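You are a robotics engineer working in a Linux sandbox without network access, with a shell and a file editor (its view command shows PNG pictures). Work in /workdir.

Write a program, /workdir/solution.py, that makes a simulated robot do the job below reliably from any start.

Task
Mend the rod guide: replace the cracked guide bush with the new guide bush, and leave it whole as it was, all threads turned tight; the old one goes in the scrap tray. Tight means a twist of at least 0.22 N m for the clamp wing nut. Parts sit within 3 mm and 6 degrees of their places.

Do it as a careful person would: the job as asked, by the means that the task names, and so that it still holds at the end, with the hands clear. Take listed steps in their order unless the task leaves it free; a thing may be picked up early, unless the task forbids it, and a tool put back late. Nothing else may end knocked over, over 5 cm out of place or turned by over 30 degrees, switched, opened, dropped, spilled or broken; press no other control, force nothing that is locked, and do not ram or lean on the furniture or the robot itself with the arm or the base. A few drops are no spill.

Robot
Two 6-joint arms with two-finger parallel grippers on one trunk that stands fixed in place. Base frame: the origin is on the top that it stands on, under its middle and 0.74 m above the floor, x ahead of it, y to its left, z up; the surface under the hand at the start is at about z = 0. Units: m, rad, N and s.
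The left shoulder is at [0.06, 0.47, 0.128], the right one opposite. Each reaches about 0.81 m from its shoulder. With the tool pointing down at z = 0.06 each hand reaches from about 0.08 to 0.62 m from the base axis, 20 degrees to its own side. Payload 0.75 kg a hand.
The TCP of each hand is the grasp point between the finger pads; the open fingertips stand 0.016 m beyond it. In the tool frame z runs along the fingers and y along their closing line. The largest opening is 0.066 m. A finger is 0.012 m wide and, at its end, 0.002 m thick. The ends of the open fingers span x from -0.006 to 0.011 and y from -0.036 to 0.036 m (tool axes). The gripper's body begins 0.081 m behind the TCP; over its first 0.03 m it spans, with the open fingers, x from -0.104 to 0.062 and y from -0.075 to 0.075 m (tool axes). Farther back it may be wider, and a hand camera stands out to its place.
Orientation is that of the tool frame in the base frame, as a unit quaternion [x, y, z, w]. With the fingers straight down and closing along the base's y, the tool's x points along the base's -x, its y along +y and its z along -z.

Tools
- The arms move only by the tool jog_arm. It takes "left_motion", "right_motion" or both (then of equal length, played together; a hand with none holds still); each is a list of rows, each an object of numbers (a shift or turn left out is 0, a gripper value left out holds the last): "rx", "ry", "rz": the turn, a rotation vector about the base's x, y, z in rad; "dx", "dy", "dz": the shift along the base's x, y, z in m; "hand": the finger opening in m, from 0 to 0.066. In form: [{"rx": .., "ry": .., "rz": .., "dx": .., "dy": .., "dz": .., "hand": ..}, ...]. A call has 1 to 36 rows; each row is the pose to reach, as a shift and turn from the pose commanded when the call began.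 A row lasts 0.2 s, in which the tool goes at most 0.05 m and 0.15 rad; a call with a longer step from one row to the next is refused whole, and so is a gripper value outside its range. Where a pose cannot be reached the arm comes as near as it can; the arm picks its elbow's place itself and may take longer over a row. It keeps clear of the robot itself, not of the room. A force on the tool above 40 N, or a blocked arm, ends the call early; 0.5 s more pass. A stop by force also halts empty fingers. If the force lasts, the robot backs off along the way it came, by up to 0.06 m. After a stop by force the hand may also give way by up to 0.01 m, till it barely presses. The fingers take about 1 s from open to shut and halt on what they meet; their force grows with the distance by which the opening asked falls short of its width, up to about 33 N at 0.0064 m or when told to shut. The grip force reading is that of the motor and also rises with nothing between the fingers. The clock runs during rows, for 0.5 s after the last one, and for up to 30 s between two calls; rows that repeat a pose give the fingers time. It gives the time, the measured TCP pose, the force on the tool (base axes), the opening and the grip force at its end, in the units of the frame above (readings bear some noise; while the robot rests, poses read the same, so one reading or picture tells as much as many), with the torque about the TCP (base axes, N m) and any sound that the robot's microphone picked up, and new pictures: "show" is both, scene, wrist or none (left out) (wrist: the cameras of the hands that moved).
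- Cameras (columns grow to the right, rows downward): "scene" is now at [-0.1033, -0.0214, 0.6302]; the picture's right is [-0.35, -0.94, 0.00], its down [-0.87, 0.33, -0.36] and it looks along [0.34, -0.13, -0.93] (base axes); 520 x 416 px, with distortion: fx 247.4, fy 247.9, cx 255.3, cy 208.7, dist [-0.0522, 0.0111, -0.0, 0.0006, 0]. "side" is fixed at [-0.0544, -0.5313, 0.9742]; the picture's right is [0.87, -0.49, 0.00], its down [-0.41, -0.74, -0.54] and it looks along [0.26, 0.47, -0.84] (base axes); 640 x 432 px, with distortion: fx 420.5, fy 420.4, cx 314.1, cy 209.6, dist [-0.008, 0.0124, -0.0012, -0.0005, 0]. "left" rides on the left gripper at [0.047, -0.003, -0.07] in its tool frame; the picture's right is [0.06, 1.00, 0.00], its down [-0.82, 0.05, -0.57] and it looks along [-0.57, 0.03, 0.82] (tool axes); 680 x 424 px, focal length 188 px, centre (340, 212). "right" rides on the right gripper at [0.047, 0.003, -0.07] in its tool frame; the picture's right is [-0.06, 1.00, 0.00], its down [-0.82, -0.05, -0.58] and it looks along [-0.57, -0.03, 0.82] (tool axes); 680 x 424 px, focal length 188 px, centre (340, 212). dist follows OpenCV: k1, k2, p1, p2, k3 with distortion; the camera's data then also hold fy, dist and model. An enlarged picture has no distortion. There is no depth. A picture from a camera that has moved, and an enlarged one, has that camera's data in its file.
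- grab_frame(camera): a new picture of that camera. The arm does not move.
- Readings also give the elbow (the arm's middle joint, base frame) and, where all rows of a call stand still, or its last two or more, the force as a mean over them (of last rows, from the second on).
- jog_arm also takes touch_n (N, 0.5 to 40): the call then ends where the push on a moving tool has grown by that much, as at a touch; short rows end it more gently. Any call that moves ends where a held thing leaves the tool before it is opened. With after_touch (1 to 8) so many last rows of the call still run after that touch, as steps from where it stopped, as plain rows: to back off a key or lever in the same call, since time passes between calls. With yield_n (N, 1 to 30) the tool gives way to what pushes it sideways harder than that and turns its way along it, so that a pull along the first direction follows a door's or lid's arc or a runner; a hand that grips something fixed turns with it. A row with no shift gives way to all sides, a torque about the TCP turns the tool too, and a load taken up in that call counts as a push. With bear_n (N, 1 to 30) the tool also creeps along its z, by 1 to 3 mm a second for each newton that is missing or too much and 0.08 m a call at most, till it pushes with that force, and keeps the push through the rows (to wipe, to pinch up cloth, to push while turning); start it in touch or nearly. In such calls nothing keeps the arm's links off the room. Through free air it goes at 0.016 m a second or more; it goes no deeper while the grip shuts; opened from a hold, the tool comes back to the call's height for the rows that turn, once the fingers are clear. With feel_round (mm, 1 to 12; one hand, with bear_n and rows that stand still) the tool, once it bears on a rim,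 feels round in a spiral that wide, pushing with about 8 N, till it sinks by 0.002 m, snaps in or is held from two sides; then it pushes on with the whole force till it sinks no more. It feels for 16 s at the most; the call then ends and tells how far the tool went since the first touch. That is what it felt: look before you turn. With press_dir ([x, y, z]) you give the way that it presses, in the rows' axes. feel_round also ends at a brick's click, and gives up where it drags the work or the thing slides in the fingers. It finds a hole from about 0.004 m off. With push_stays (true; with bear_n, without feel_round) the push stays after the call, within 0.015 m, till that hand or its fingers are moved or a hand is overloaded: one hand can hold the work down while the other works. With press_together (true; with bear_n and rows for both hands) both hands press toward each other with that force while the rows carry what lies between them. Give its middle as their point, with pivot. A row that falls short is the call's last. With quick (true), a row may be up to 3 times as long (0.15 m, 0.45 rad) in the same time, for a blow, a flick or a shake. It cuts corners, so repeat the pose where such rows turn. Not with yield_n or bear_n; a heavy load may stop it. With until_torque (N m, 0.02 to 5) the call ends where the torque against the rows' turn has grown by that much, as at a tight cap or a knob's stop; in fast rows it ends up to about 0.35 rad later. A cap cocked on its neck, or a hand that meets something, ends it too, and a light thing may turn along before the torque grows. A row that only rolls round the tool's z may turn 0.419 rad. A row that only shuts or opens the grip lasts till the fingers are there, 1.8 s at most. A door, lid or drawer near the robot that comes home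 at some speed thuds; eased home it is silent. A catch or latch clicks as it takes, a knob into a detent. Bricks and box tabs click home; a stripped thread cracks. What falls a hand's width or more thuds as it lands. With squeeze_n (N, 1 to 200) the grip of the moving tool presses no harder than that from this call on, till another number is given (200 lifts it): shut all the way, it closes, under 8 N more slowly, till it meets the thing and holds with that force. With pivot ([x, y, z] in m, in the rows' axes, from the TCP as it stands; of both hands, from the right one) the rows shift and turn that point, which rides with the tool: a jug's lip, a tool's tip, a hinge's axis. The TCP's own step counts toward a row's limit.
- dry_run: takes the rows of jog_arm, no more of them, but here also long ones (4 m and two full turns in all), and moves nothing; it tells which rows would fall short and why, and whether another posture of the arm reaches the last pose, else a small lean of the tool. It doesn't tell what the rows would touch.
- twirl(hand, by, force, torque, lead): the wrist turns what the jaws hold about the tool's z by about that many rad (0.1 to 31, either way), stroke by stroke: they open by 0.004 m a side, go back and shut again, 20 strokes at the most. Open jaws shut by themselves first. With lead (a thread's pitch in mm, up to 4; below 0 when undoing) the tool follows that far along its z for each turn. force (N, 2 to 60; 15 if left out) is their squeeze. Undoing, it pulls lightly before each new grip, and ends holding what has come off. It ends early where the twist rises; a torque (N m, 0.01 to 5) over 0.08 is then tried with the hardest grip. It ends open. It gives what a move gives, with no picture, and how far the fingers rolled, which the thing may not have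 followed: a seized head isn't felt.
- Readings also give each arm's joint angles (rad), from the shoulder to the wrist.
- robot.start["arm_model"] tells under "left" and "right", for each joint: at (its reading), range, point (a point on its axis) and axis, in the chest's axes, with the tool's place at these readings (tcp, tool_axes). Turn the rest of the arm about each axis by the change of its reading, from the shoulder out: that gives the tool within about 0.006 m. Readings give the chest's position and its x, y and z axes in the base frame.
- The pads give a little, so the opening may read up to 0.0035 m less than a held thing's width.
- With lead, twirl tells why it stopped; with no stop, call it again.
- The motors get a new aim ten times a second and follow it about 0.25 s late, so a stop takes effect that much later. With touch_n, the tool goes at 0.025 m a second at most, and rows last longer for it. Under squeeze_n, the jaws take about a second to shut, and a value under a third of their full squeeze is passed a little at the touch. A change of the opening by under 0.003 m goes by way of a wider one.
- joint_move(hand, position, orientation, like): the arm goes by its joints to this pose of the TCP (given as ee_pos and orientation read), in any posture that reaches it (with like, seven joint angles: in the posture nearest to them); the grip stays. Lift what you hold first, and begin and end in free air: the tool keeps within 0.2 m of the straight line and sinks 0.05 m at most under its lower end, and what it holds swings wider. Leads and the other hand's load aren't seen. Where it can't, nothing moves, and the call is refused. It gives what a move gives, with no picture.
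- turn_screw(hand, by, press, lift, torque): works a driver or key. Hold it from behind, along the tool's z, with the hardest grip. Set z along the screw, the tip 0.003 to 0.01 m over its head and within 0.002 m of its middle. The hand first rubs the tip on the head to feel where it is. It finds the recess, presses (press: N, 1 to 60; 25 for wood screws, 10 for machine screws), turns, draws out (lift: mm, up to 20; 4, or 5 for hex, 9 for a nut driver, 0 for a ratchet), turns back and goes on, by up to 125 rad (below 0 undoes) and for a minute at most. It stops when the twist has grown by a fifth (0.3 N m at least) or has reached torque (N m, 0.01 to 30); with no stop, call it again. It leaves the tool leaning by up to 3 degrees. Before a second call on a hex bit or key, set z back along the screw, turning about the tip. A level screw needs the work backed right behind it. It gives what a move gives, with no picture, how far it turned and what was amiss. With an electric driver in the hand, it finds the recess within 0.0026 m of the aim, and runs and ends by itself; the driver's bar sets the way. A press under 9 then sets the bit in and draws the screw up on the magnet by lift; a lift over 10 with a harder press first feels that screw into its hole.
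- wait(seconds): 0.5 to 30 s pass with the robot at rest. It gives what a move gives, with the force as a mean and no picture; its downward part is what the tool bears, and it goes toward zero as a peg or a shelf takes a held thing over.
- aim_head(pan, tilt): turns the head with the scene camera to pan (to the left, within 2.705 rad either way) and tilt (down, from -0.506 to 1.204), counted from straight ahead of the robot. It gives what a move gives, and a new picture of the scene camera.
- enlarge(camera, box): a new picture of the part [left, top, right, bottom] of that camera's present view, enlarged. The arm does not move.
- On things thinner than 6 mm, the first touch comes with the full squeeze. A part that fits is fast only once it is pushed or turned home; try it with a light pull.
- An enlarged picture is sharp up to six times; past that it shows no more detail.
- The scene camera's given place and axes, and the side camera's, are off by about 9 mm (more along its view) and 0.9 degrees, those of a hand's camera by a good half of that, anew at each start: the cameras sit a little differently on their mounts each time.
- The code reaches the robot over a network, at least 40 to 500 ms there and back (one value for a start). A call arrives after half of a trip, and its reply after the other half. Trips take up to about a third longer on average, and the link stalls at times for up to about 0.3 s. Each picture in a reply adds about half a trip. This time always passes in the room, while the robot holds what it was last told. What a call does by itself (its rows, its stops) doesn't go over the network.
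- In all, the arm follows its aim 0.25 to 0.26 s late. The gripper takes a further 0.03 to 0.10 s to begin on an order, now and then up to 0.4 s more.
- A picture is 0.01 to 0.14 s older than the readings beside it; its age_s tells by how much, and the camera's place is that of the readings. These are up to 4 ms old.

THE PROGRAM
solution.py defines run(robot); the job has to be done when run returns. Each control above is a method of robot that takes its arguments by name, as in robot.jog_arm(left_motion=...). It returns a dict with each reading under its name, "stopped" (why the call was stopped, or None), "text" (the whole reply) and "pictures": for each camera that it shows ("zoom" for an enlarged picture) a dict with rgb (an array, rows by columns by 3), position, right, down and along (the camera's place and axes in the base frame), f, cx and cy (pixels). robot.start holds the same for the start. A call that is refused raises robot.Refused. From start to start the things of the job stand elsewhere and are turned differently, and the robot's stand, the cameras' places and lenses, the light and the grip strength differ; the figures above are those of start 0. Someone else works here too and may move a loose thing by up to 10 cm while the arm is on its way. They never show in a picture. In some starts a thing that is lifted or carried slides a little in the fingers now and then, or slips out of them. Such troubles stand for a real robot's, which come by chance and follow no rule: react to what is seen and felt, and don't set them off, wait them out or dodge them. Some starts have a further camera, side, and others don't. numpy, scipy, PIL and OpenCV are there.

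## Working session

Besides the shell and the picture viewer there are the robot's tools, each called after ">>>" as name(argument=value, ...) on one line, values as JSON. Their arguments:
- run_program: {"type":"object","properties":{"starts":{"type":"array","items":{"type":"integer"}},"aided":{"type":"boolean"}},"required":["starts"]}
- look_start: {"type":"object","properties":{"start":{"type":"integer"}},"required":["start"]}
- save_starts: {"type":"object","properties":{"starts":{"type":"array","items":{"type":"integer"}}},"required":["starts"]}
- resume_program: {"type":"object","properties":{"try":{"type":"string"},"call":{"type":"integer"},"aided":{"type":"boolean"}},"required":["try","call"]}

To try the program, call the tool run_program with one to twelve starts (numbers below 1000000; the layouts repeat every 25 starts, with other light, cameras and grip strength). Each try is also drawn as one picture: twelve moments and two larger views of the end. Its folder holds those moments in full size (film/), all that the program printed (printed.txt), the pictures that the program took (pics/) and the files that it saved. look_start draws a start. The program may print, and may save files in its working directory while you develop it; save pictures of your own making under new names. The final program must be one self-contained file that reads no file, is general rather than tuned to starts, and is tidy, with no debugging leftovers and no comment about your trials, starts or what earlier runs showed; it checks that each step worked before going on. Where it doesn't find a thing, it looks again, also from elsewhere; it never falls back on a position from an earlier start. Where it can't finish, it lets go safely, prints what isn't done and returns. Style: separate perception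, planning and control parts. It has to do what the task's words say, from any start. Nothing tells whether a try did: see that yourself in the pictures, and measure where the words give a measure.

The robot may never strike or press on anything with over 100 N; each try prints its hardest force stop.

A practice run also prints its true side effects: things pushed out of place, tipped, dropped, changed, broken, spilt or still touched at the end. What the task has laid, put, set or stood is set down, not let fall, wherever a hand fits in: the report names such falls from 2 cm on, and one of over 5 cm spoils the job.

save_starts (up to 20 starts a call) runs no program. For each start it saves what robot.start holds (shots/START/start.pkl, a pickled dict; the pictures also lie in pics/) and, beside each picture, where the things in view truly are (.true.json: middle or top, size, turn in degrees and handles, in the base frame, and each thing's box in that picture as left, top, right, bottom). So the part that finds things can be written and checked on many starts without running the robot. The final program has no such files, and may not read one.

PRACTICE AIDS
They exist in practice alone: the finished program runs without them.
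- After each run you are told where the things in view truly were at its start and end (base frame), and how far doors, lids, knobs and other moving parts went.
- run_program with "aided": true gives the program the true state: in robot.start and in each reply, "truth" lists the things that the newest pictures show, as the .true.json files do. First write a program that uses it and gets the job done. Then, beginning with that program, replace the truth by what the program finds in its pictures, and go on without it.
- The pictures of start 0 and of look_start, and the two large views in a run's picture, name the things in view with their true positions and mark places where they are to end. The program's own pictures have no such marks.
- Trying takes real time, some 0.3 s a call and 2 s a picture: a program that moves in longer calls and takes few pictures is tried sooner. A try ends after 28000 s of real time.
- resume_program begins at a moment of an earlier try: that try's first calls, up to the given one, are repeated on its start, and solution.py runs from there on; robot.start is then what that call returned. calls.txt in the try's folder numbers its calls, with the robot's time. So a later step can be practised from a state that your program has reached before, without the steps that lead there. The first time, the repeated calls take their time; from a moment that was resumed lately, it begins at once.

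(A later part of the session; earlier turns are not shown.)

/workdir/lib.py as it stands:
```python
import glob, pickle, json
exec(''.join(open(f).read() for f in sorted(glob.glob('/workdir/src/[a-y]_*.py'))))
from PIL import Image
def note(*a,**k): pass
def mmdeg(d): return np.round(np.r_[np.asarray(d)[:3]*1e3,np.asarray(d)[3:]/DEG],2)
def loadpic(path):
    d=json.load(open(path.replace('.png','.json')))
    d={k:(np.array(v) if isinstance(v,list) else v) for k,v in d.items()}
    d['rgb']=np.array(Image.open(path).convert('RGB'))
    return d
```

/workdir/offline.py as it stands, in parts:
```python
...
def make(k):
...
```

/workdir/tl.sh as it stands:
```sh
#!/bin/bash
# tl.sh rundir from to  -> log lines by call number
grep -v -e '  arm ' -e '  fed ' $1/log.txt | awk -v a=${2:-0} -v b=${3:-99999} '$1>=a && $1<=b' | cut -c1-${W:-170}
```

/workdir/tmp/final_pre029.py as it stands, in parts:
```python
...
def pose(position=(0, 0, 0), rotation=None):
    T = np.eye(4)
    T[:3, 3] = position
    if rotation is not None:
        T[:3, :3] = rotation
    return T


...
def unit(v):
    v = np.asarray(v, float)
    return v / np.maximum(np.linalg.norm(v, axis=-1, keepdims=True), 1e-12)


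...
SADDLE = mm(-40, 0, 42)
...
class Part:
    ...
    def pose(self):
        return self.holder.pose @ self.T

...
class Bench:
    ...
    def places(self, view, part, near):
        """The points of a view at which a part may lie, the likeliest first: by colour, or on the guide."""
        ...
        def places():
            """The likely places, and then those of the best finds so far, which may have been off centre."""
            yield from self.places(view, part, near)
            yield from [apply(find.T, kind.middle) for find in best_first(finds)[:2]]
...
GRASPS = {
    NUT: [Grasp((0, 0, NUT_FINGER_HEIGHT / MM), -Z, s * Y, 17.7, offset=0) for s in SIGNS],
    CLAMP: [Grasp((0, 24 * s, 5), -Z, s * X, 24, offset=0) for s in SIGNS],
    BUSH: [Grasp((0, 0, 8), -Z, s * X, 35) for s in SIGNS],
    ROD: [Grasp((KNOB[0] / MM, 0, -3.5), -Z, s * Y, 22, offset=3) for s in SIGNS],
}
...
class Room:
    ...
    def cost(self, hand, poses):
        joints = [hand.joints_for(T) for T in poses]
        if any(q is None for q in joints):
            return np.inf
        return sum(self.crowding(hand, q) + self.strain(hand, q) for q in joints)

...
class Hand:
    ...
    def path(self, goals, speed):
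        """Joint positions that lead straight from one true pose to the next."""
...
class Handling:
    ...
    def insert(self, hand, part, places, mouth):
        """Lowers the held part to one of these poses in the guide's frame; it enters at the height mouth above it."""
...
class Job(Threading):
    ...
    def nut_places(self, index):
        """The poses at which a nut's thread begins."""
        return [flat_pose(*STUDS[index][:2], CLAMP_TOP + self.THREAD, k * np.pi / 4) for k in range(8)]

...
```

```bash
cd /workdir && cat src/k_arm.py src/l_hand.py src/h_estimate.py
```

```text
# ----------------------------------------------------------------------------
# Control: the link to the robot, and moving a soft arm exactly
# ----------------------------------------------------------------------------

class Trouble(Exception):
    """A step could not be done, perhaps because a part was not where it was thought to be."""

    def __init__(self, message, missing=None):
        super().__init__(message)
        self.missing = missing


class Link:
    """Calls the robot and keeps its latest readings."""

    def __init__(self, robot):
        self.robot, self.readings = robot, dict(robot.start)

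    def call(self, name, **arguments):
        try:
            reply = getattr(self.robot, name)(**arguments)
        except self.robot.Refused as refusal:
            raise Trouble(f"the robot refused a call ({refusal})") from refusal
        self.readings.update(reply)
        return reply


class Arm:
    """One arm in terms of its motors' readings.

    Friction makes each joint trail its aim by some play, and weight makes it sag. Both are added to the
    rows, so that the joints come to rest where they are wanted. The robot does not tell its aim; a Kalman
    filter keeps track of it, along with the play and what the sag's formula misses.
    """

    PLAY = np.array([4.0, 11.4, 7.8, 1.9, 1.9, 5.0]) * 1e-3
    BIAS = np.array([1.0, 4.0, 2.0, 0.4, 0.8, 0.5]) * 1e-3
    SCATTER = np.array([1.3, 3.0, 3.2, 1.7, 3.2, 3.0]) * 1e-3
    MOST_ROWS = 36

    def __init__(self, link, side):
        self.link, self.side = link, side
        self.chain = Chain(link.robot.start, side)
        self.play, self.bias, self.blocked = self.PLAY.copy(), np.zeros(6), False
        self.covariance = np.diag(np.r_[np.zeros(6), self.BIAS, 0.15 * self.PLAY] ** 2)
        self._lose_aim()

    def reading(self, name):
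        return self.link.readings[f"{self.side}_{name}"]

    @property
    def joints(self):
        direct = self.chain.angles(self.reading("joint angles"))
        tool = pose(self.reading("ee_pos"), Rotation.from_quat(self.reading("orientation")).as_matrix())
        derived = self.chain.solve(tool, direct)
        return direct if derived is None or np.abs(derived - direct).max() > 0.02 else (direct + derived) / 2

    def sag(self, q):
        points = self.chain.links(q)[2]
        outward = unit((points[4] - self.chain.shoulder) * (1, 1, 0))
        elbow, wrist = (points[[2, 4]] - self.chain.shoulder) @ outward
        return self.bias + (0, -0.0555 * elbow - 0.0325 * wrist, -0.0248 * (wrist - elbow), 0, 0, 0)

    def _aim_jacobian(self):
        """An error of the aim stays fixed in the base's axes for the shift, and in the tool's for the turn."""
        T, J = self.chain.forward(self.aim)
        return np.vstack([J[:3], T[:3, :3].T @ J[3:]])

    def _lose_aim(self):
        q = self.joints
        self.aim = q + self.sag(q)
        J = self._aim_jacobian()
        self.covariance[:6], self.covariance[:, :6] = 0, 0
        self.covariance[:6, :6] = J @ np.diag((self.PLAY + 4e-3) ** 2) @ J.T

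    def _learn(self, senses, travel):
        q = self.joints
        driven = (senses != 0) | (self.PLAY < 2e-3)
        self.covariance[6:12, 6:12] += np.diag(self.BIAS ** 2) * min(travel + 0.03, 1)
        to_joints = np.linalg.pinv(self._aim_jacobian(), 1e-3)
        H = np.hstack([to_joints, -np.eye(6), -np.diag(senses)])[driven]
        surprise = (q - self.aim + self.sag(q))[driven]
        spread = H @ self.covariance @ H.T + np.diag((self.SCATTER + self.PLAY * (senses == 0))[driven] ** 2)
        if surprise @ np.linalg.solve(spread, surprise) > 100:
            return
        gain = self.covariance @ H.T @ np.linalg.inv(spread)
        change = gain @ surprise
        self.aim = self.aim + to_joints @ change[:6]
        self.bias, self.play = self.bias + change[6:12], self.play + change[12:]
        self.covariance -= gain @ H @ self.covariance
        note('   arm', senses.astype(int), np.round(surprise * 1e3, 1), np.round(self.bias * 1e3, 1), np.round(self.play * 1e3, 1))

    def follow(self, path, opening=None, hold=2, free=True, show="none", **options):
        """Plays joint positions, one a row. A joint that the path leaves where it is keeps its aim.

        The play is taken out again at the end, or the joints would creep on.
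        free: the hand touches nothing, so the way the joints follow can be learned from.
        """
        before = self.joints
        aims, aim, mark = [], self.aim, before
        senses, run = np.zeros(6), np.zeros(6)
        for q in path:
            moving = np.abs(q - mark) > 5e-4
            sense = np.where(moving, np.sign(q - mark), senses)
            run = np.where(sense == senses, run, 0) + np.abs(q - mark) * moving
            senses, mark = sense, np.where(moving, q, mark)
            aim = np.where(senses != 0, q + self.sag(q) + senses * self.play, aim)
            aims.append(aim)
        aims += [aim] * hold + [aim - senses * self.play]
        for first in range(0, len(aims), self.MOST_ROWS):
            last = first + self.MOST_ROWS >= len(aims)
            reply = self.send(aims[first:first + self.MOST_ROWS], opening, show=show if last else "none", **options)
        if free:
            self._learn(senses * (run > 4e-3), norm((path[-1] - before)[:5]))
        return reply

    def relax(self):
        """Aims at where the joints are, so that the tool stops pressing."""
        q = self.joints
        self.send([(self.aim + q + self.sag(q)) / 2, q + self.sag(q)])

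    def send(self, aims, opening=None, **options):
        """Plays aims for the joints as they are."""
        origin, rows = self.chain.tool_pose(self.aim), []
        for aim in aims:
            T = self.chain.tool_pose(aim)
            step = np.r_[T[:3, 3] - origin[:3, 3], turn_vector(T[:3, :3] @ origin[:3, :3].T)]
            rows.append(dict(zip(("dx", "dy", "dz", "rx", "ry", "rz"), map(float, step))))
            if opening is not None:
                rows[-1]["hand"] = float(min(opening, FULL_OPENING))
        reply = self.link.call("jog_arm", **{f"{self.side}_motion": rows}, **options)
        self.aim = aims[-1]
        self.blocked = "out of reach" in reply["text"]
        if self.blocked or reply["stopped"]:
            note("STOP", reply["stopped"], [t for t in reply["text"].split("\n") if ": [" not in t][-4:])
            self._lose_aim()
            raise Trouble(f"the {self.side} arm was stopped ({reply['stopped'] or 'out of reach'})")
        return reply


def eased(count):
    """Shares of a way, row by row, that start and end gently; no step is longer than 1 / count."""
    steps = np.r_[0.5, np.ones(max(count - 1, 0)), 0.5, 0.2] if count > 1 else np.array([0.75, 0.25])
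    return np.cumsum(steps) / steps.sum()


class Hand:
    """One hand in terms of its true pose, as far as the sightings of the guide have told it."""

    up = -Z

    def __init__(self, link, side):
        self.link, self.side = link, side
        self.arm = Arm(link, side)
        self.chain = self.arm.chain
        self.bearings = Bearings(self.chain)
        self.mount = nominal_mount(side)
        self.lens = View(link.robot.start["pictures"][side])

    @property
    def pose(self):
        return self.bearings.true_pose(self.arm.joints)

    @property
    def opening(self):
        return float(self.arm.reading("width"))

    def joints_for(self, goal):
        """Readings that give this true pose, with the wrist's roll within half a turn; None if there are none."""
        q = self.bearings.joints_for(goal, self.chain.guess(goal))
        if q is None:
            return None
        q[5] = wrap(q[5])
        within = (q > self.chain.low + 0.02).all() and (q < self.chain.high - 0.02).all()
        return q if within and self.chain.spare(q) > 4 * MM else None

    def drawn_in(self, T):
        """The nearest pose on the level way from T to the shoulder that the arm reaches with ease."""
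        inward = unit((self.chain.shoulder - T[:3, 3]) * (1, 1, 0))
        for nearer in (pose(inward * shift) @ T for shift in np.arange(0, 0.2, 0.01)):
            q = self.joints_for(nearer)
            if q is not None and self.chain.spare(q) > 0.012:
                return nearer
        return T

    def route(self, start, end, speed, spin=0.11):
        """Joint positions along which the tool goes straight while the wrist rolls evenly."""
        unrolled = np.r_[np.ones(5), 0]
        A, B = self.chain.tool_pose(start * unrolled), self.chain.tool_pose(end * unrolled)
        shift, twist, roll = B[:3, 3] - A[:3, 3], turn_vector(B @ inv(A)), end[5] - start[5]
        count = int(np.ceil(max(norm(shift) / speed, (norm(twist) + abs(roll)) / spin, 1)))
        q, path = start * unrolled, []
        for t in eased(count):
            q = self.chain.solve(pose(A[:3, 3] + t * shift, turn(t * twist) @ A[:3, :3]), q)
            if q is None:
                raise Trouble("a pose is out of reach")
            path.append(q + (1 - unrolled) * (start[5] + t * roll))
        return path

    def path(self, goals, speed):
        """Joint positions that lead straight from one true pose to the next."""
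        q, path = self.arm.joints, []
        for goal in goals:
            end = self.joints_for(goal)
            if end is None:
                raise Trouble("a pose is out of reach")
            path += self.route(q, end, speed)
            q = end
        return path

    def go(self, *goals, speed=0.03, **options):
        reply = self.arm.follow(self.path(goals, speed), **options)
        note("go", self.side, err(self, goals[-1]))
        return reply

    def settle(self, goal, point=Z * FINGER_END, within=0.8 * MM):
        """Corrects the pose until a point of the tool is over its place at the goal."""
        gain = 0.7
        for _ in range(7):
            before = apply(self.pose, point)
            off, lean = before - apply(goal, point), turn_vector(self.pose @ inv(goal))
            far = abs(off[2]) > 1.8 * MM or norm(off[:2]) > 3.5 * MM
            if far or norm(lean[:2]) > 1.3 * DEG or abs(lean[2]) > 4 * DEG:
                self.go(goal)
            elif norm(off[:2]) > within or abs(lean[2]) > 0.7 * DEG:
                self.trim(goal, point, gain)
                gain = gain + 0.4 if norm(apply(self.pose, point) - before) < 0.25 * MM else 0.7
            else:
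                return

    def feed(self, goal, way, beyond):
        """Goes in steps along a direction to the goal and beyond it, until something holds the tool back.

        Returns how far short of the goal the tool ends.
        """
        short = way @ (goal - self.pose)[:3, 3]
        for left in np.linspace(short, -beyond, 1 + int(np.ceil(max(short + beyond, MM) / (5.6 * MM))))[1:]:
            self.go(pose(-way * left) @ goal, speed=0.004, free=False, hold=1)
            short = way @ (goal - self.pose)[:3, 3]
            lag, push = short - left, -way @ self.arm.reading("contact_force")
            note("  fed", round(lag * 1e3, 1), round(push, 1))
            if lag / MM + 0.5 * push > 7.3:
                self.arm.relax()
                break
        note("feed", round(short * 1e3, 1), round(left * 1e3, 1), ft(self))
        return short

    def trim(self, goal, point, gain):
        """Brings a point of the tool over its place at the goal by the wrist alone, which has little play."""
        q, T = self.arm.joints, self.pose
        J = self.chain.forward(q + self.bearings.state[:6])[1][:, 3:]
        moves = J[:3] + np.cross(J[3:].T, T[:3, :3] @ point).T
        error = np.r_[(apply(goal, point) - apply(T, point))[:2], turn_vector(goal @ inv(T))[2]]
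        step = np.linalg.solve(np.vstack([moves[:2], J[5]]), error)
        step[2] *= abs(error[2]) > 0.3 * DEG
        self.arm.follow([q + np.r_[0, 0, 0, gain * step]], hold=1)
        note("trim", mmdeg(np.r_[apply(self.pose, point) - apply(goal, point), turn_vector(self.pose @ inv(goal))]))

    def grip(self, opening, **options):
        return self.arm.send([self.arm.aim] * 2, opening, **options)

    def roll(self, angle, before=None, step=0.4, **options):
        """Rolls the wrist to this reading, after setting the fingers to the opening before."""
        aim = self.arm.aim
        by = angle - aim[5]
        count = max(int(np.ceil(abs(by) / step)), 1)
        shares = np.r_[[0] * 2 * (before is not None), np.arange(1, count + 1) / count, 1]
        return self.arm.send([aim + np.r_[np.zeros(5), by * t] for t in shares], before, **options)

    def view(self, reply=None, box=None):
        """A picture of the hand's camera, with the fingers masked and the camera's true pose."""
        if box is not None:
            picture = self.link.call("enlarge", camera=self.side, box=box)["pictures"]["zoom"]
        else:
            picture = (reply or self.link.call("grab_frame", camera=self.side))["pictures"][self.side]
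        view = View(picture)
        view.camera = self.camera
        block_fingers(view, self.mount, self.opening)
        return view

    def closer(self, point, radius):
        """An enlarged view of a ball round this point."""
        return self.view(box=self.lens.frame(self.camera, point, radius))

    @property
    def camera(self):
        return self.pose @ self.mount

    def calibrate(self):
        """Finds the camera's true place on the hand from the fingers' edges."""
        shots = []
        for opening in (0.04, 0.015, FULL_OPENING):
            reply = self.arm.send([self.arm.aim] * 3, opening, show="wrist")
            shots.append((View(reply["pictures"][self.side]), self.opening))
        zoom = self.link.call("enlarge", camera=self.side, box=[int(k * n / 3) for k in (1, 2) for n in self.lens.size])
        shots.append((View(zoom["pictures"]["zoom"]), self.opening))
        mount = find_mount(self.side, shots)
        if mount is not None:
            self.mount = mount
        return mount is not None


class Head:
    """The scene camera."""

    TILT = 1.2

    def __init__(self, link):
        self.link, self.lens = link, None

    def view(self, pan):
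        self.lens = View(self.link.call("aim_head", pan=pan, tilt=self.TILT)["pictures"]["scene"])
        return self.lens

    def closer(self, point, radius):
        box = self.lens.frame(self.lens.camera, point, radius)
        return View(self.link.call("enlarge", camera="scene", box=box)["pictures"]["zoom"])


class Bearings:
    """Where the tool truly is, given the joints' readings: a Kalman filter fed by sightings of the guide.

    Its state: an offset for each joint, a shift of the arm's foot, a small rest (shift, turn) that holds
    only near the posture of the latest sighting, and the guide's slide on the table since that sighting.
    """

    REST = np.r_[[0.5 * MM] * 3, [0.15 * DEG] * 3]
    CREEP = np.r_[0.4 * MM, 0.4 * MM, 0.2 * DEG]
    SHOVE = np.r_[0.02, 0.02, 10 * DEG]

    def __init__(self, chain):
        self.chain = chain
        self.state = np.zeros(18)
        spread = np.r_[3 * DEG, [1.8 * DEG] * 5, 0.012, 0.012, 0.004, self.REST, np.zeros(3)]
        self.covariance = np.diag(spread ** 2)
        self.seen_at = None

    def _fading(self, q):
        return 0.0 if self.seen_at is None else float(np.exp(-2 * norm((q - self.seen_at)[:5])))

    def true_pose(self, q):
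        rest = self.state[9:15] * self._fading(q)
        T = self.chain.tool_pose(q + self.state[:6])
        return pose(T[:3, 3] + self.state[6:9] + rest[:3], turn(rest[3:]) @ T[:3, :3])

    def joints_for(self, T, near):
        """The readings at which the tool is truly at T, or None."""
        q = np.array(near, float)
        for _ in range(2):
            rest = self.state[9:15] * self._fading(q)
            goal = pose(T[:3, 3] - self.state[6:9] - rest[:3], turn(-rest[3:]) @ T[:3, :3])
            q = self.chain.solve(goal, q + self.state[:6])
            if q is None:
                return None
            q = q - self.state[:6]
        return q

    def _slope(self, q, guide):
        """The guide's seeming motion, in its own axes, per unit of state."""
        motion = np.hstack([self.chain.forward(q + self.state[:6])[1], np.eye(6)[:, :3], np.eye(6)])
        shift = motion[:3] + np.cross(motion[3:].T, guide[:3, 3] - self.true_pose(q)[:3, 3]).T
        back = -guide[:3, :3].T
        return np.hstack([np.vstack([back @ shift, back @ motion[3:]]), np.eye(6)[:, [0, 1, 5]]])

    def learn(self, q, guide, seen, information):
        """Takes in the guide's pose as seen from the tool. Returns the guide's pose on the table."""
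        noise = np.linalg.inv(information / 6 + np.diag(1 / np.r_[[0.01] * 3, [0.05] * 3] ** 2))
        noise += np.diag(np.r_[[0.1 * MM] * 3, [0.05 * DEG] * 3] ** 2)
        fading = self._fading(q)
        scale = np.r_[np.ones(9), [fading] * 6, np.ones(3)]
        covariance = self.covariance * np.outer(scale, scale)
        covariance += np.diag(np.r_[np.zeros(9), self.REST ** 2 * max(1 - fading ** 2, 0.2), self.CREEP ** 2])
        prior = self.state = self.state * scale
        self.seen_at = q
        for attempt in range(3):
            H = self._slope(q, guide)
            moved = guide @ flat_pose(*self.state[15:17], 0, self.state[17])
            surprise = difference(inv(self.true_pose(q)) @ moved, seen) + H @ (self.state - prior)
            if attempt == 0 and surprise @ np.linalg.solve(H @ covariance @ H.T + noise, surprise) > 20:
                covariance[15:, 15:] += np.diag(self.SHOVE ** 2)
            gain = covariance @ H.T @ np.linalg.inv(H @ covariance @ H.T + noise)
            self.state = prior + gain @ surprise
        self.covariance = covariance - gain @ H @ covariance
        slide, self.state[15:] = self.state[15:].copy(), 0
        return guide @ flat_pose(*slide[:2], 0, slide[2])
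```

```bash
cd /workdir && cat offline.py; cat tmp/p6.py; sed -n 1,30p runs/030_start73/log.txt | cut -c1-200; grep -n "=====" runs/030_start73/log.txt; ls runs/030_start73
```

```text
"""a Job with no robot behind it, placed by the truth of a saved start"""
from lib import *
np.set_printoptions(linewidth=200,suppress=True,precision=2)
def things(k): return [t for f in sorted(glob.glob(f'shots/{k}/pics/*.true.json')) for t in (lambda j:j if isinstance(j,list) else j['things'])(json.load(open(f)))]
def make(k):
    class R: start=pickle.load(open(f'shots/{k}/start.pkl','rb')); Refused=ValueError
    job=Job(Link(R)); b=job.bench; tr=things(k)
    def T(w,z=None):
        t=[t for t in tr if t['name']==w and 'centre' in t][0]; return flat_pose(*t['centre'][:2],t['centre'][2] if z is None else z,t['yaw']*DEG)
    b.guide.put(Table,T('rod guide',0)); b.tray.put(Table,T('scrap tray',0)); b.new_bush.put(Table,T('new guide bush'))
    job.room.chart(View(R.start['pictures']['scene']))
    def place(hand,P):
        q=hand.joints_for(P); full=np.zeros(7); full[hand.chain.used]=q*hand.chain.signs; W=hand.chain.tool_pose(q)
        hand.link.readings.update({f'{hand.side}_joint angles':full,f'{hand.side}_ee_pos':W[:3,3],f'{hand.side}_orientation':Rotation.from_matrix(W[:3,:3]).as_quat()})
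    return job,place
import sys,time; sys.path.insert(0,'/workdir')
from offline import *
def plan(job):
    b=job.bench; G=b.guide.pose; out=[]
    def hs(part,places):
        try: return job.able_hands(part,[G@P for P in places])
        except Trouble: return []
    for i in(0,1):
        H=hs(b.nuts[i],job.nut_places(i))
        if not H: out.append('nutNONE'); continue
        h=H[0]; lo,hi=job.room.stroke_range(h,b.nuts[i].middle); c=[]
        for r in np.linspace(lo-.2,hi+.2,9):
            q=h.joints_for(job.over_stud(h,STUDS[i],CLAMP_TOP,r)); c.append(job.room.crowding(h,q))
        out.append(f'n{h.side[0]}{max(c):.1f}/{h.chain.spare(q)*1e3:.0f}')
    for name,part,places in(('c',b.clamp,[pose(SADDLE)]),('b',b.old_bush,[flat_pose(*SADDLE,y) for y in(0,np.pi)])):
        H=hs(part,places); out.append(name+''.join(h.side[0] for h in H)+' '+'/'.join(f'{job.room.best_grasp(h,part,(),False)[1]:.1f}' for h in(job.right,job.left)))
    H=hs(b.rod,[pose(Z*ROD_HEIGHT)]); out.append('rod'+''.join(h.side[0] for h in H)+(f'{job.room.best_grasp(H[0],b.rod,[G@pose((.075,0,ROD_HEIGHT))],False)[1]:.1f}' if H else ''))
    out.append('new '+'/'.join(f'{job.room.best_grasp(h,b.new_bush,(),False)[1]:.1f}' for h in(job.right,job.left)))
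    return out
for k in range(24):
    job,place=make(k); print(k,np.round(job.bench.guide.pose[:2,3],2),*plan(job))
job,place=make(18)
for x,y,yaw in product((.14,.31),(-.14,.06),(-150,-90,-45)):
    job.bench.guide.put(Table,flat_pose(x,y,0,yaw*DEG)); job.room.ahead[:]=1; print((x,y,yaw),*plan(job))
0 ===== 0 find the things 0.0
1    arm [-1 -1 1 0 1 1] [6 8.6 14.9 -6.9 -14.2 -10.5] [0.1 0.1 -1.1 -0 -0 0] [4 11.4 7.6 1.9 1.9 5]
1 go left [0.33 0.09 -6.21 0.67 0.1 0.24]
6    arm [-1 -1 1 0 -1 -1] [0.2 2.5 4.4 -1.9 -5.7 7] [0.1 0.6 -0.4 -0 0.1 -0] [4 11.3 7.7 1.9 1.9 5]
6 go right [0.54 0.01 -1.83 -0.13 -0.03 -0.39]
12 search rod guide 0.81 [301.04 -51.4 0 0 0 -82.8]
14 search scrap tray 0.68 [71.02 -189.21 0 0 0 83.51]
15 search scrap tray 0.69 [71.16 -189.52 0 0 0 83.48]
17 search new bush 0.35 [118.42 10.79 26.4 -13.03 1.42 -165.85]
18 search new bush 0.34 [117.37 10.76 28.99 -9.28 -31.79 -161.34]
20 search new bush 0.75 [146 21.13 -4.36 -8.22 -1.89 13.26]
21    arm [1 1 -1 0 1 -1] [-1 -2.6 4.9 1.5 -1 -7.5] [0.9 0.6 -1.9 -0 -0 0.1] [4.1 11.7 8.1 1.9 1.9 5]
21 go right [-0.45 -0.97 -0.34 -0.02 0.11 0.37]
21 sight 0.92 291 [-23.91 -13.28 0.03 -1.06 0.28 -0.49]
22    arm [1 1 1 1 -1 -1] [2.3 -3.8 1.6 -0 4.7 0.4] [0.3 2.7 -2.3 -0.1 -0.1 0.1] [4 12 8 1.9 1.9 5]
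22 go right [-1.58 -0.81 1.23 -0.12 0.06 0.11]
22 sight 0.93 368 [0.29 0.5 1.07 0.09 -0.54 -0.03]
22 truth [('new guide', -82, -156, 17, -83, 0), ('shift rod', 16, 0, 42, 0, 0), ('bush clam', -40, 0, 51, 0, 0), ('clamp win', -40, -42, 71, 0, 0), ('clamp win', -41, 42, 71, 0, 0), ('cracked g', -40,
22 ===== 1 take the first wing nut off 39.9
23    arm [1 1 1 -1 -1 -1] [0.6 -3.5 -0.7 -4.7 2 2] [0.5 6.2 -1.9 0 -0 0.1] [4 12 8.1 1.8 1.9 5]
23 go right [0.6 -0.39 2.02 0.02 -0.29 -0.04]
23 sight 0.9 288 [-0.36 3.23 -0.69 0.1 0.33 0.06]
24 measure wing nut 0.92 379 [-0.14 -0.06 -0.68 0.37 -0.74 -0.06]
24 nut at [-0.14 -0.06 58.32 0.37 -0.74 -0.06]
25    arm [-1 1 1 1 -1 -1] [0.4 -2 -4.2 -1.2 4.1 -2.7] [0.4 8.6 -2 0.1 -0.2 0.2] [4.1 12 8.1 1.8 1.9 5]
25 go right [0.19 0.37 2.26 0.09 -0.11 0.2]
25 sight 0.91 291 [-0.31 0.19 0.17 0.18 0.14 0.22]
26    arm [0 0 1 0 -1 0] [-3.9 0.1 3.4] [0.5 9.5 -1.9 0.1 -0.3 0.2] [4 12 8.2 1.8 2 5]
26 go right [0.2 0.23 0.56 -0.02 0.05 0.05]
27 turn 1.11 ([-4.5, -6.5, 0.0], [0.11, -0.2, -0.12], 0.0168, 27.4)
1:0 ===== 0 find the things 0.0
19:22 ===== 1 take the first wing nut off 39.9
101:78 ===== 2 take the second wing nut off 176.3
calls.txt
cp_0.pkl
cp_1.pkl
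f012_1.jpg
f014_2.jpg
f015_3.jpg
f017_4.jpg
f018_5.jpg
f020_6.jpg
f021_7.jpg
f022_8.jpg
f023_9.jpg
f024_10.jpg
f025_11.jpg
f028_12.jpg
f029_13.jpg
f038_14.jpg
f039_15.jpg
f046_16.jpg
f047_17.jpg
f054_18.jpg
f055_19.jpg
f068_20.jpg
f069_21.jpg
f070_22.jpg
f077_23.jpg
f078_24.jpg
f082_25.jpg
f086_26.jpg
f090_27.jpg
f094_28.jpg
f098_29.jpg
f102_30.jpg
f106_31.jpg
film
film.png
fits.pkl
log.pkl
log.txt
pics
printed.txt
solution.py
```

```bash
cd /workdir && cat > tmp/p7.py <<'E'
import sys,time; sys.path.insert(0,'/workdir')
from offline import *
def margin(job,hand,part,places,up):
    G=job.bench.guide.pose; places=[G@P for P in places]
    u=unit((places[0][:3,3]-hand.chain.shoulder)*(1,1,0)); best=-99
    for d in range(-60,61,5):
        S=pose(u*d*1e-3+Z*up)
        if any(job.room.cost(hand,[S@P@g.T])<np.inf for P in places[::2] for g in GRASPS[part.kind]): best=d
    return best
for k in range(24):
    job,place=make(k); b=job.bench
    out=[]
    for i in (0,1):
        out.append('/'.join(f'{margin(job,h,b.nuts[i],job.nut_places(i),0.07)}' for h in(job.right,job.left)))
    out.append('up.04 '+'/'.join(f'{margin(job,h,b.nuts[1],job.nut_places(1),0.04)}' for h in(job.right,job.left)))
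    out.append('clamp '+'/'.join(f'{margin(job,h,b.clamp,[pose(SADDLE)],0.07)}' for h in(job.right,job.left)))
    out.append('bush '+'/'.join(f'{margin(job,h,b.old_bush,[pose(SADDLE)],0.07)}' for h in(job.right,job.left)))
    print(k,np.round(b.guide.pose[:2,3],2),*out,sep='   ')
E
time python3 tmp/p7.py; grep -H "search rod guide" runs/030_*/log.txt runs/028_*/log.txt; for d in runs/030_* runs/028_*; do grep -m1 " sight" $d/log.txt; done
```

```text
0   [ 0.2  -0.03]   60/55   40/60   up.04 50/60   clamp 60/60   bush 60/60
1   [ 0.16 -0.04]   60/60   60/60   up.04 60/60   clamp 60/60   bush 60/60
2   [ 0.22 -0.06]   60/60   60/-15   up.04 60/-5   clamp 60/55   bush 60/35
3   [ 0.24 -0.03]   45/60   35/35   up.04 45/45   clamp 50/60   bush 50/60
4   [ 0.2  -0.04]   60/55   45/60   up.04 55/60   clamp 60/60   bush 60/60
5   [ 0.3  -0.08]   60/0   45/-30   up.04 55/-20   clamp 60/5   bush 60/-5
6   [ 0.2  -0.03]   45/60   60/30   up.04 60/40   clamp 60/60   bush 60/60
7   [ 0.26 -0.04]   60/60   25/30   up.04 35/40   clamp 60/60   bush 50/55
8   [ 0.25 -0.05]   60/25   40/50   up.04 55/60   clamp 60/55   bush 60/45
9   [ 0.2  -0.01]   20/60   55/35   up.04 60/50   clamp 60/60   bush 50/60
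10   [ 0.22 -0.05]   60/60   50/40   up.04 60/50   clamp 60/60   bush 60/60
11   [ 0.2  -0.13]   60/-20   60/-25   up.04 60/-15   clamp 60/-10   bush 60/-15
12   [ 0.26 -0.02]   60/55   5/60   up.04 15/60   clamp 60/60   bush 50/60
13   [ 0.24 -0.06]   60/20   55/35   up.04 60/50   clamp 60/45   bush 60/40
14   [ 0.2  -0.03]   50/60   55/35   up.04 60/45   clamp 60/60   bush 60/60
15   [ 0.17 -0.07]   60/55   60/30   up.04 60/40   clamp 60/60   bush 60/50
16   [ 0.22 -0.06]   60/40   55/40   up.04 60/50   clamp 60/50   bush 60/50
17   [ 0.28 -0.09]   60/0   55/-20   up.04 60/-10   clamp 60/5   bush 60/0
18   [0.18 0.04]   10/60   -20/60   up.04 -10/60   clamp 15/60   bush 5/60
19   [ 0.27 -0.06]   60/40   50/-10   up.04 60/0   clamp 60/35   bush 60/25
20   [ 0.26 -0.01]   30/60   0/50   up.04 15/60   clamp 35/60   bush 25/60
21   [ 0.23 -0.04]   35/60   60/-20   up.04 60/-5   clamp 60/55   bush 60/25
22   [ 0.27 -0.07]   60/10   45/10   up.04 55/25   clamp 60/20   bush 60/20
23   [ 0.29 -0.03]   45/55   5/25   up.04 15/40   clamp 45/60   bush 35/50
runs/030_start37/log.txt:12 search rod guide 0.91 [266.7 -15.36 0 0 0 -54.03]
runs/030_start43/log.txt:12 search rod guide 0.83 [162.05 42.26 0 0 0 -77.43]
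runs/030_start45/log.txt:12 search rod guide 0.81 [262.88 -14.57 0 -0 -0 -91.54]
runs/030_start48/log.txt:12 search rod guide 0.83 [284.35 -29.61 0 0 0 -83.73]
runs/030_start62/log.txt:12 search rod guide 0.91 [265.32 -27.56 0 0 0 -53.53]
runs/030_start68/log.txt:12 search rod guide 0.89 [186.1 35.08 0 0 0 -77.59]
runs/030_start70/log.txt:12 search rod guide 0.8 [260.91 -11.31 0 -0 -0 -91.15]
runs/030_start73/log.txt:12 search rod guide 0.81 [301.04 -51.4 0 0 0 -82.8]
runs/028_start12/log.txt:12 search rod guide 0.9 [268.01 -0.23 0 0 0 -53.64]
runs/028_start12/log.txt:124 search rod guide 0.9 [253.55 104.07 0 0 0 155.55]
runs/028_start13/log.txt:12 search rod guide 0.92 [236.4 -47.1 0 0 0 -62.01]
runs/028_start14/log.txt:12 search rod guide 0.87 [208.84 -40.73 0 -0 -0 -114.07]
runs/028_start15/log.txt:12 search rod guide 0.87 [169.89 -73.26 0 -0 -0 -93.65]
runs/028_start16/log.txt:12 search rod guide 0.91 [220.64 -69.94 0 0 0 -72.41]
runs/028_start17/log.txt:12 search rod guide 0.88 [286.33 -100.55 0 0 0 -81.67]
runs/028_start18/log.txt:12 search rod guide 0.83 [168.35 32.14 0 0 0 -78.19]
runs/028_start18/log.txt:102 search rod guide 0.9 [175.73 131.74 0 0 0 153.25]
runs/028_start18/log.txt:174 search rod guide 0.84 [231.59 42.9 0 0 0 0.56]
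runs/028_start19/log.txt:12 search rod guide 0.79 [278.24 -72.85 0 -0 -0 -103.17]
runs/028_start19/log.txt:13 search rod guide 0.31 [517.81 -273.67 0 0 0 171.1]
runs/028_start19/log.txt:14 search rod guide 0.25 [299.66 -544.26 0 0 0 179.05]
runs/028_start19/log.txt:15 search rod guide 0.28 [477.61 -537.9 0 -0 -0 -179.99]
runs/028_start19/log.txt:16 search rod guide 0.3 [495.41 448.6 0 -0 -0 -172.53]
runs/028_start19/log.txt:17 search rod guide 0.78 [278.51 -72.84 0 -0 -0 -103.16]
runs/028_start19/log.txt:18 search rod guide 0.32 [516.91 -273.18 0 0 0 170.95]
runs/028_start20/log.txt:12 search rod guide 0.81 [262.66 -3.16 0 -0 -0 -91.96]
runs/028_start20/log.txt:119 search rod guide 0.91 [258.89 8.35 0 -0 -0 -120.69]
runs/028_start21/log.txt:12 search rod guide 0.93 [225.66 -40.32 0 -0 -0 -144.52]
runs/028_start22/log.txt:12 search rod guide 0.88 [269.34 -67.59 0 0 0 -69.06]
runs/028_start23/log.txt:12 search rod guide 0.82 [286.37 -31.2 0 0 0 -84.1]
runs/028_start23/log.txt:112 search rod guide 0.9 [291.13 60.61 0 0 0 158.1]
18 sight 0.93 351 [1.98 14.46 1.07 4.12 -2.89 -1.72]
19 sight 0.91 329 [1.53 7.6 1.19 -0.66 0.76 0.17]
18 sight 0.83 267 [-16.38 3.85 -1.79 3.8 1.23 0.64]
18 sight 0.88 352 [0.39 0.74 -0.07 -1 0.15 0.4]
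19 sight 0.84 319 [-6.86 23.8 0.25 3.83 -2.78 -2]
18 sight 0.81 299 [-10.48 -14.23 0.65 -0.28 0.83 0.4]
18 sight 0.87 290 [-13 6.17 -1.77 4.03 1.28 0.22]
21 sight 0.92 291 [-23.91 -13.28 0.03 -1.06 0.28 -0.49]
17 sight 0.82 305 [12.66 4.94 -0.37 4.46 -2.98 -2.21]
17 sight 0.83 379 [23.84 -4.19 -2.65 0.47 -1.91 0.94]
18 sight 0.88 305 [-19.78 -4.36 -0.5 2.01 1.93 0.22]
18 sight 0.89 312 [-0.57 -2.72 -4.47 -0.9 -0.67 1.71]
18 sight 0.91 341 [2.36 7.73 -5.7 1.04 -2.69 3.37]
18 sight 0.89 298 [-14.65 -4.42 0.69 -1.37 1.43 -5.34]
18 sight 0.86 294 [-10.74 4.33 -0.7 -0.2 1.36 1.09]
23 sight 0.81 298 [-2.03 -14.42 -2.1 -2.6 -0.01 -4.11]
17 sight 0.95 326 [-4.43 4.24 -0.79 3.45 1.09 0.94]
18 sight 0.91 322 [-1.19 -14.68 4.89 -3.98 0.28 -0.32]
18 sight 0.88 344 [7.94 -1.28 -1.91 -0.86 -0.05 -0.41]
18 sight 0.91 341 [-0.91 -1.4 0.65 -0.87 -0.2 0.77]
real	0m38.625s
user	0m38.311s
sys	0m0.157s
```

```bash
cd /workdir && W=210 ./tl.sh runs/030_start68 176 215 | grep -v " arm \[" | head -90
```

```text
176 sight 0.79 216 [-0.45 0.04 0.41 0.14 0 -0.02]
177 measure cracked bush 0.81 383 [-0.03 0.04 -0.67 -0 -0.05 0.25]
178 go right [0.22 -1.19 4.04 -0.07 0.03 -0.02]
179 go right [0.37 -1.52 -0.94 -0.51 -0.02 -0.02]
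180 trim [0.39 -1.29 -0.65 -0.42 -0.02 -0.02]
181 trim [0.3 -1.51 -0.54 -0.53 -0.01 -0.02]
182 trim [0.45 -0.68 0.05 -0.3 -0.08 -0.02]
183 seize cracked bush True ([-1.2, -3.9, 0.0], [0.21, 0.03, 0.07], 0.0351, 33.5)
184 go right [-0.66 -0.02 -1.92 0.13 0.05 0.05]
185 STOP stopped in row 6 (right hand): the held thing left the tool; the commanded pose is now the measured one ['left_gripper_force: 0.0', 'right_width: 0.0', 'right_gripper_force: 24.2', 'stopped in row 6 (r
185 TROUBLE the right arm was stopped (stopped in row 6 (right hand): the held thing left the tool; the commanded pose is now the measured one)
186 STOP stopped in row 1 (right hand): the held thing left the tool; the commanded pose is now the measured one ['left_gripper_force: 0.2', 'right_width: 0.0', 'right_gripper_force: 25.1', 'stopped in row 1 (r
186 TROUBLE the left arm was stopped (stopped in row 1 (right hand): the held thing left the tool; the commanded pose is now the measured one)
190 go right [0.64 1.08 -4.19 -0.43 -0.12 0.13]
191 go right [1.54 -2.48 1.16 -0.22 0.09 -0.33]
191 sight 0.88 178 [-0.15 1.38 -1.03 0.28 0.2 0.4]
192 go right [0.44 1.31 2.14 0.65 0.11 0.23]
192 sight 0.86 259 [-0.01 0.16 -0.5 0.08 0.12 -0.09]
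193 search cracked bush 0.55 [177.31 73.88 41.72 -4.52 3.88 -78.28]
194 go right [-1.2 -0.64 3.26 -0.01 0.16 0.22]
194 sight 0.87 210 [-0.32 0.11 0.12 0.23 0.13 -0.11]
195 confirm cracked bush 0.55 [0.47 0.48 0.48 0.38 0.35 0.35 0.49] [176.92 73.79 41.63 -68.69 -85.23 73.74]
195 grasps right 0.17 (True, 35, ([ 0.  , -0.01, -1.  ]))
195 grasps left 0.04 (True, 35, ([ 0.  , -0.01, -1.  ]))
195 grasps right 0.17 (True, 35, ([ 0.  , -0.01, -1.  ]))
196 go right [-0.22 0.08 -5.31 -0.36 -0.1 -0.27]
196 sight 0.82 247 [0.95 -0.27 -0.27 -0.13 -0.1 -0.06]
197 measure cracked bush 0.82 398 [-0.22 0.28 1.66 0 -0.77 -0.11]
198 go right [-0.62 -0.11 1.56 0.16 0.03 0.03]
199 sight 0.82 232 [-0.17 0.03 0.33 0.12 -0.13 0.01]
200 measure cracked bush 0.79 374 [0.18 0.11 -0.85 0 0.16 -0.18]
201 go right [-0.53 -0.46 -0.27 0.02 -0.02 0.11]
202 seize cracked bush True ([3.7, 17.1, 4.4], [-0.22, 0.11, -0.04], 0.0346, 32.9)
203 go right [-0.42 -0.18 -0.16 0.01 0.03 -0.01]
204 go right [-0.03 0.02 0.3 0.09 0.03 -0.05]
205 go right [-0.13 -1.65 -1.82 -0.38 0.07 -0.12]
206 go right [0.16 -0.75 -1.87 -0.18 0.01 -0.07]
206 feed 1.9 -0.0 ([2.4, 15.9, 2.2], [-0.16, 0.01, 0.01], 0.0346, 32.2)
207 measure cracked bush 0.79 332 [-0.08 -0 0.16 -0.18 0.85 0.02]
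207 held cracked bush [-0.29 0.72 -0.12 0 0.74 -0.11] 34.6
208 go right [0.68 -0.63 -1.96 -0.82 0.08 0.03]
208 sight 0.72 145 [-1.2 0.43 0.41 0.13 0.42 0.08]
208 measure scrap tray 0.9 146 [-1.54 -4.7 -4.97 -2.07 -0.17 -0.34]
209 go right [-0.36 -1.74 -2.19 -0.41 -0.05 0.08]
209 sight 0.75 119 [0.91 -0.34 1.44 0.24 0.44 -0.12]
210 measure cracked bush 0.81 341 [0.04 0.03 0.03 -0.01 -0.26 -0]
210 held cracked bush [-0.25 0.75 -0.09 0 0.48 -0.12] 34.6
211 go right [-0.48 -1.48 -0.06 -0.28 -0.06 0.28]
212 go right [-0.12 -0.89 0.2 -0.37 0.08 -0.02]
213 go right [-0.28 2.41 2.31 0.25 -0.16 -0.07]
214 go right [-0.27 3.69 6.58 0.81 -0.17 -0.08]
215 feed -1.5 -8.1 ([-0.8, 1.4, -0.7], [0.03, -0.07, -0.07], 0.0346, 33.1)
```

```bash
cd /workdir && for k in 45 70; do echo == $k; grep "search new bush" runs/030_start$k/log.txt | head -4; done; W=170 ./tl.sh runs/030_start45 190 204 | grep -v " arm \[" | head -30;  echo; W=170 ./tl.sh runs/030_start48 190 198 | grep -v " arm \[" | head -30; echo;  W=170 ./tl.sh runs/030_start48 238 256 | grep -v " arm \[" | head -40; cat hist.py
```

```text
== 45
17 search new bush 0.82 [131.15 12.4 9.63 31.39 -27.8 -83.2]
201 search new bush 0.71 [139.46 81.96 16.65 -12.27 15.31 -91.87]
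== 70
17 search new bush 0.76 [128.3 14.72 11.05 5.84 4.67 94.23]
205 search new bush 0.68 [139.37 92.29 16.61 -29.36 -28.32 79.85]
190 feed -1.4 -7.3 ([-2.4, 0.5, -0.4], [-0.03, -0.06, -0.09], 0.0348, 33.1)
192 go right [1.52 0.68 0.97 0.48 -0.2 -0.25]
192 sight 0.73 45 [1.48 -0.27 0.21 0.32 0.25 0.17]
193 measure cracked bush 0.86 421 [-0.18 1.48 0.08 0 -1.59 -0]
193 truth [('new guide', -22, -131, 17, 5, 0), ('shift rod', 90, 1, 40, 1, 3), ('bush clam', 128, -116, 9, 122, 0), ('clamp win', 42, -122, 12, -148, 0), ('clamp win', -1
193 ===== 6 fit the new bush 445.9
193 grasps right 0.04 (True, 35, ([ 0.  ,  0.02, -1.  ]))
193 grasps left 0.05 (True, 35, ([ 0.  ,  0.02, -1.  ]))
193 grasps right 0.05 (True, 35, ([ 0.  ,  0.02, -1.  ]))
194 go right [-0.16 0.26 5.26 0.59 0.11 -0.17]
194 sight 0.86 185 [0.56 0.6 -0.23 0.27 -0.33 -0.1]
195 measure new bush 0.05 17 [-14.2 -12.66 26.75 0.03 5.06 8.36]
195 TROUBLE the new bush is not where it was
198 go right [0.74 1.93 -0.7 0.17 -0.01 0.16]
199 go right [-0.19 0.06 0.62 0.11 -0.02 0.09]
199 sight 0.91 222 [-2.09 1.71 -1.67 0.35 0.46 0.5]
200 go right [0.57 -0.29 2.81 0.28 -0.15 -0.15]
200 sight 0.86 172 [0.28 0.12 -0.11 -0.1 -0.01 -0.4]
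201 search new bush 0.71 [139.46 81.96 16.65 -12.27 15.31 -91.87]
202 go right [1.28 1.28 2.15 0.49 -0.06 0.01]
202 sight 0.95 110 [-0.11 0.93 0.41 3.07 0.52 -0.04]
203 confirm new bush 0.71 [0.71 0.72 0.33 0.52 0.52 0.52 0.72] [139.29 82.76 18.04 -1.3 1.13 -92.84]
203 grasps right 0.17 (True, 35, ([-0.,  0., -1.]))
203 grasps left 0.04 (True, 35, ([ 0., -0., -1.]))
203 grasps right 0.18 (True, 35, ([-0.,  0., -1.]))
204 go right [0.05 1.15 5.68 0.47 -0.03 0.04]
204 sight 0.95 104 [-0.67 1.42 1.44 4.01 0.08 0.01]

190 go right [-0.17 1.39 2.46 0.49 -0.02 0.16]
190 sight 0.0 0 [0 0 0 0 0 0]
191 measure cracked bush 0.69 336 [0.02 -1.78 0.57 0.08 0.62 0.22]
191 truth [('new guide', -82, -156, 17, -83, 0), ('shift rod', 92, 0, 40, 0, 3), ('bush clam', 58, -122, 9, 84, 0), ('clamp win', -30, -122, 12, -36, 0), ('clamp win', -1
191 ===== 6 fit the new bush 478.5
191 grasps right 0.15 (True, 35, ([ 0.  ,  0.01, -1.  ]))
191 grasps left 0.1 (True, 35, ([-0.  , -0.01, -1.  ]))
191 grasps right 0.16 (True, 35, ([ 0.  ,  0.01, -1.  ]))
192 go right [-0.82 -0.24 3.63 0.41 0.09 0.26]
192 sight 0.78 69 [0.31 0.25 0.26 -0.55 0.08 0.19]
193 measure new bush 0.49 159 [1.24 7.84 15.3 -2.57 0.3 -0.4]
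193 TROUBLE the new bush is not where it was
196 go right [0.87 0.73 -0.22 -0.25 0.03 -0.04]
197 go right [0.8 -0.08 0.07 -0.15 0.01 -0.09]
197 sight 0.9 239 [0.57 -0.37 -0.13 -0.09 -0.43 -0.02]
198 go right [0.8 -0.4 2.66 0.08 -0.06 -0.17]
198 sight 0.83 175 [0.44 0.81 -0.77 0.1 -0.16 -0.13]

239 go right [-0.58 -0.15 1.02 0.23 0.11 -0.05]
239 sight 0.93 249 [0.75 -0.81 -0.33 -0.16 0.02 -0]
240 measure rod 0.87 188 [-0.25 -0.43 0.54 0 0.61 -0.03]
240 rod at [-0.29 0.64 42.15 -0 0.47 0.12]
240 truth [('new guide', -40, 0, 42, -180, 2), ('shift rod', 17, 0, 42, 0, 0), ('bush clam', 58, -122, 9, 84, 0), ('clamp win', -30, -122, 12, -36, 0), ('clamp win', -159
240 ===== 8 put the clamp on 591.0
240 grasps right 0.01 (True, 24, ([-0.03,  0.02, -1.  ]))
240 grasps left 0.13 (True, 24, ([ 0.03, -0.02, -1.  ]))
240 grasps right 0.02 (True, 24, ([-0.03,  0.02, -1.  ]))
241 go right [0.48 -0.05 -0.8 -0.03 -0 0.28]
241 sight 0.78 109 [-1.39 1.35 -0.32 -0.33 0.45 0.16]
242 measure clamp 0.5 121 [14.29 -20.3 -4.72 -2.24 -0.94 0.11]
242 TROUBLE the clamp is not where it was
245 go right [-0.02 0.49 -1.03 0.05 0.11 -0.16]
246 go right [0.2 -0.7 2.01 0.03 -0.09 0.04]
246 sight 0.94 210 [-0.93 0.05 -0.68 0.1 0.17 0.19]
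247 go right [0.38 0.42 0.94 0.35 -0.06 0.23]
247 sight 0.88 204 [0.07 1.11 0.15 0.28 0.09 -0.26]
248 search clamp 0.85 [185.46 -157.36 -6.88 0.66 -6.06 0.4]
249 go right [0.71 0.87 0.02 0.07 -0.09 0.05]
249 sight 0.93 203 [-0.04 -0.59 -0.39 -0.53 0.02 0.1]
250 confirm clamp 0.85 [0.69 0.56 0.54 0.55 0.5 0.69 0.69] [182.01 -158.52 -1.94 2.38 -0.28 -0.05]
250 grasps right 0.01 (True, 24, ([-0.04, -0.  , -1.  ]))
250 grasps left 1.4 (False, 24, ([-0.26,  0.  , -0.97]))
250 grasps right 0.02 (True, 24, ([-0.04, -0.  , -1.  ]))
251 go right [-0.39 -0.61 -1.79 -0.43 0.16 0.13]
251 sight 0.81 99 [-0.71 -0.06 -0.24 -0.38 0.12 -0.32]
252 measure clamp 0.95 287 [0.01 0.66 -0.42 -0.85 2.43 0.44]
253 go right [-0.28 -0.57 -0.11 -0.09 -0.02 0.05]
254 sight 0.87 75 [2.19 -1.34 0.54 -0.78 0.08 0.14]
255 measure clamp 0.91 273 [0.46 2.69 -3.78 -0.22 -1.89 -0.22]
256 go right [0.38 0.9 1.08 0.44 0.1 0.13]
"""hist.py rundir word : calls at which the true pose of matching things changed"""
import pickle,sys,numpy as np
L=pickle.load(open(sys.argv[1]+'/log.pkl','rb')); last={}; lo,hi=(int(sys.argv[3]),int(sys.argv[4])) if len(sys.argv)>3 else (0,99999); prev=None
for i,(n,k,r) in enumerate(L):
    s=sorted((t['name'][:12],tuple(np.round(np.array(t['centre'])*1e3).astype(int).tolist()),t['yaw'],t.get('tilt')) for t in r.get('truth') or [] if sys.argv[2] in t['name'] and 'centre' in t)
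    new=[x for x in s if not any(x[0]==y[0] and np.abs(np.subtract(x[1],y[1])).max()<4 and abs((x[3] or 0)-(y[3] or 0))<15 for y in last.get('a',[]))]
    if new:
        last['a']=(last.get('a',[])+new)[-4:]
        if lo<=i<=hi: print(i,n,new)
```

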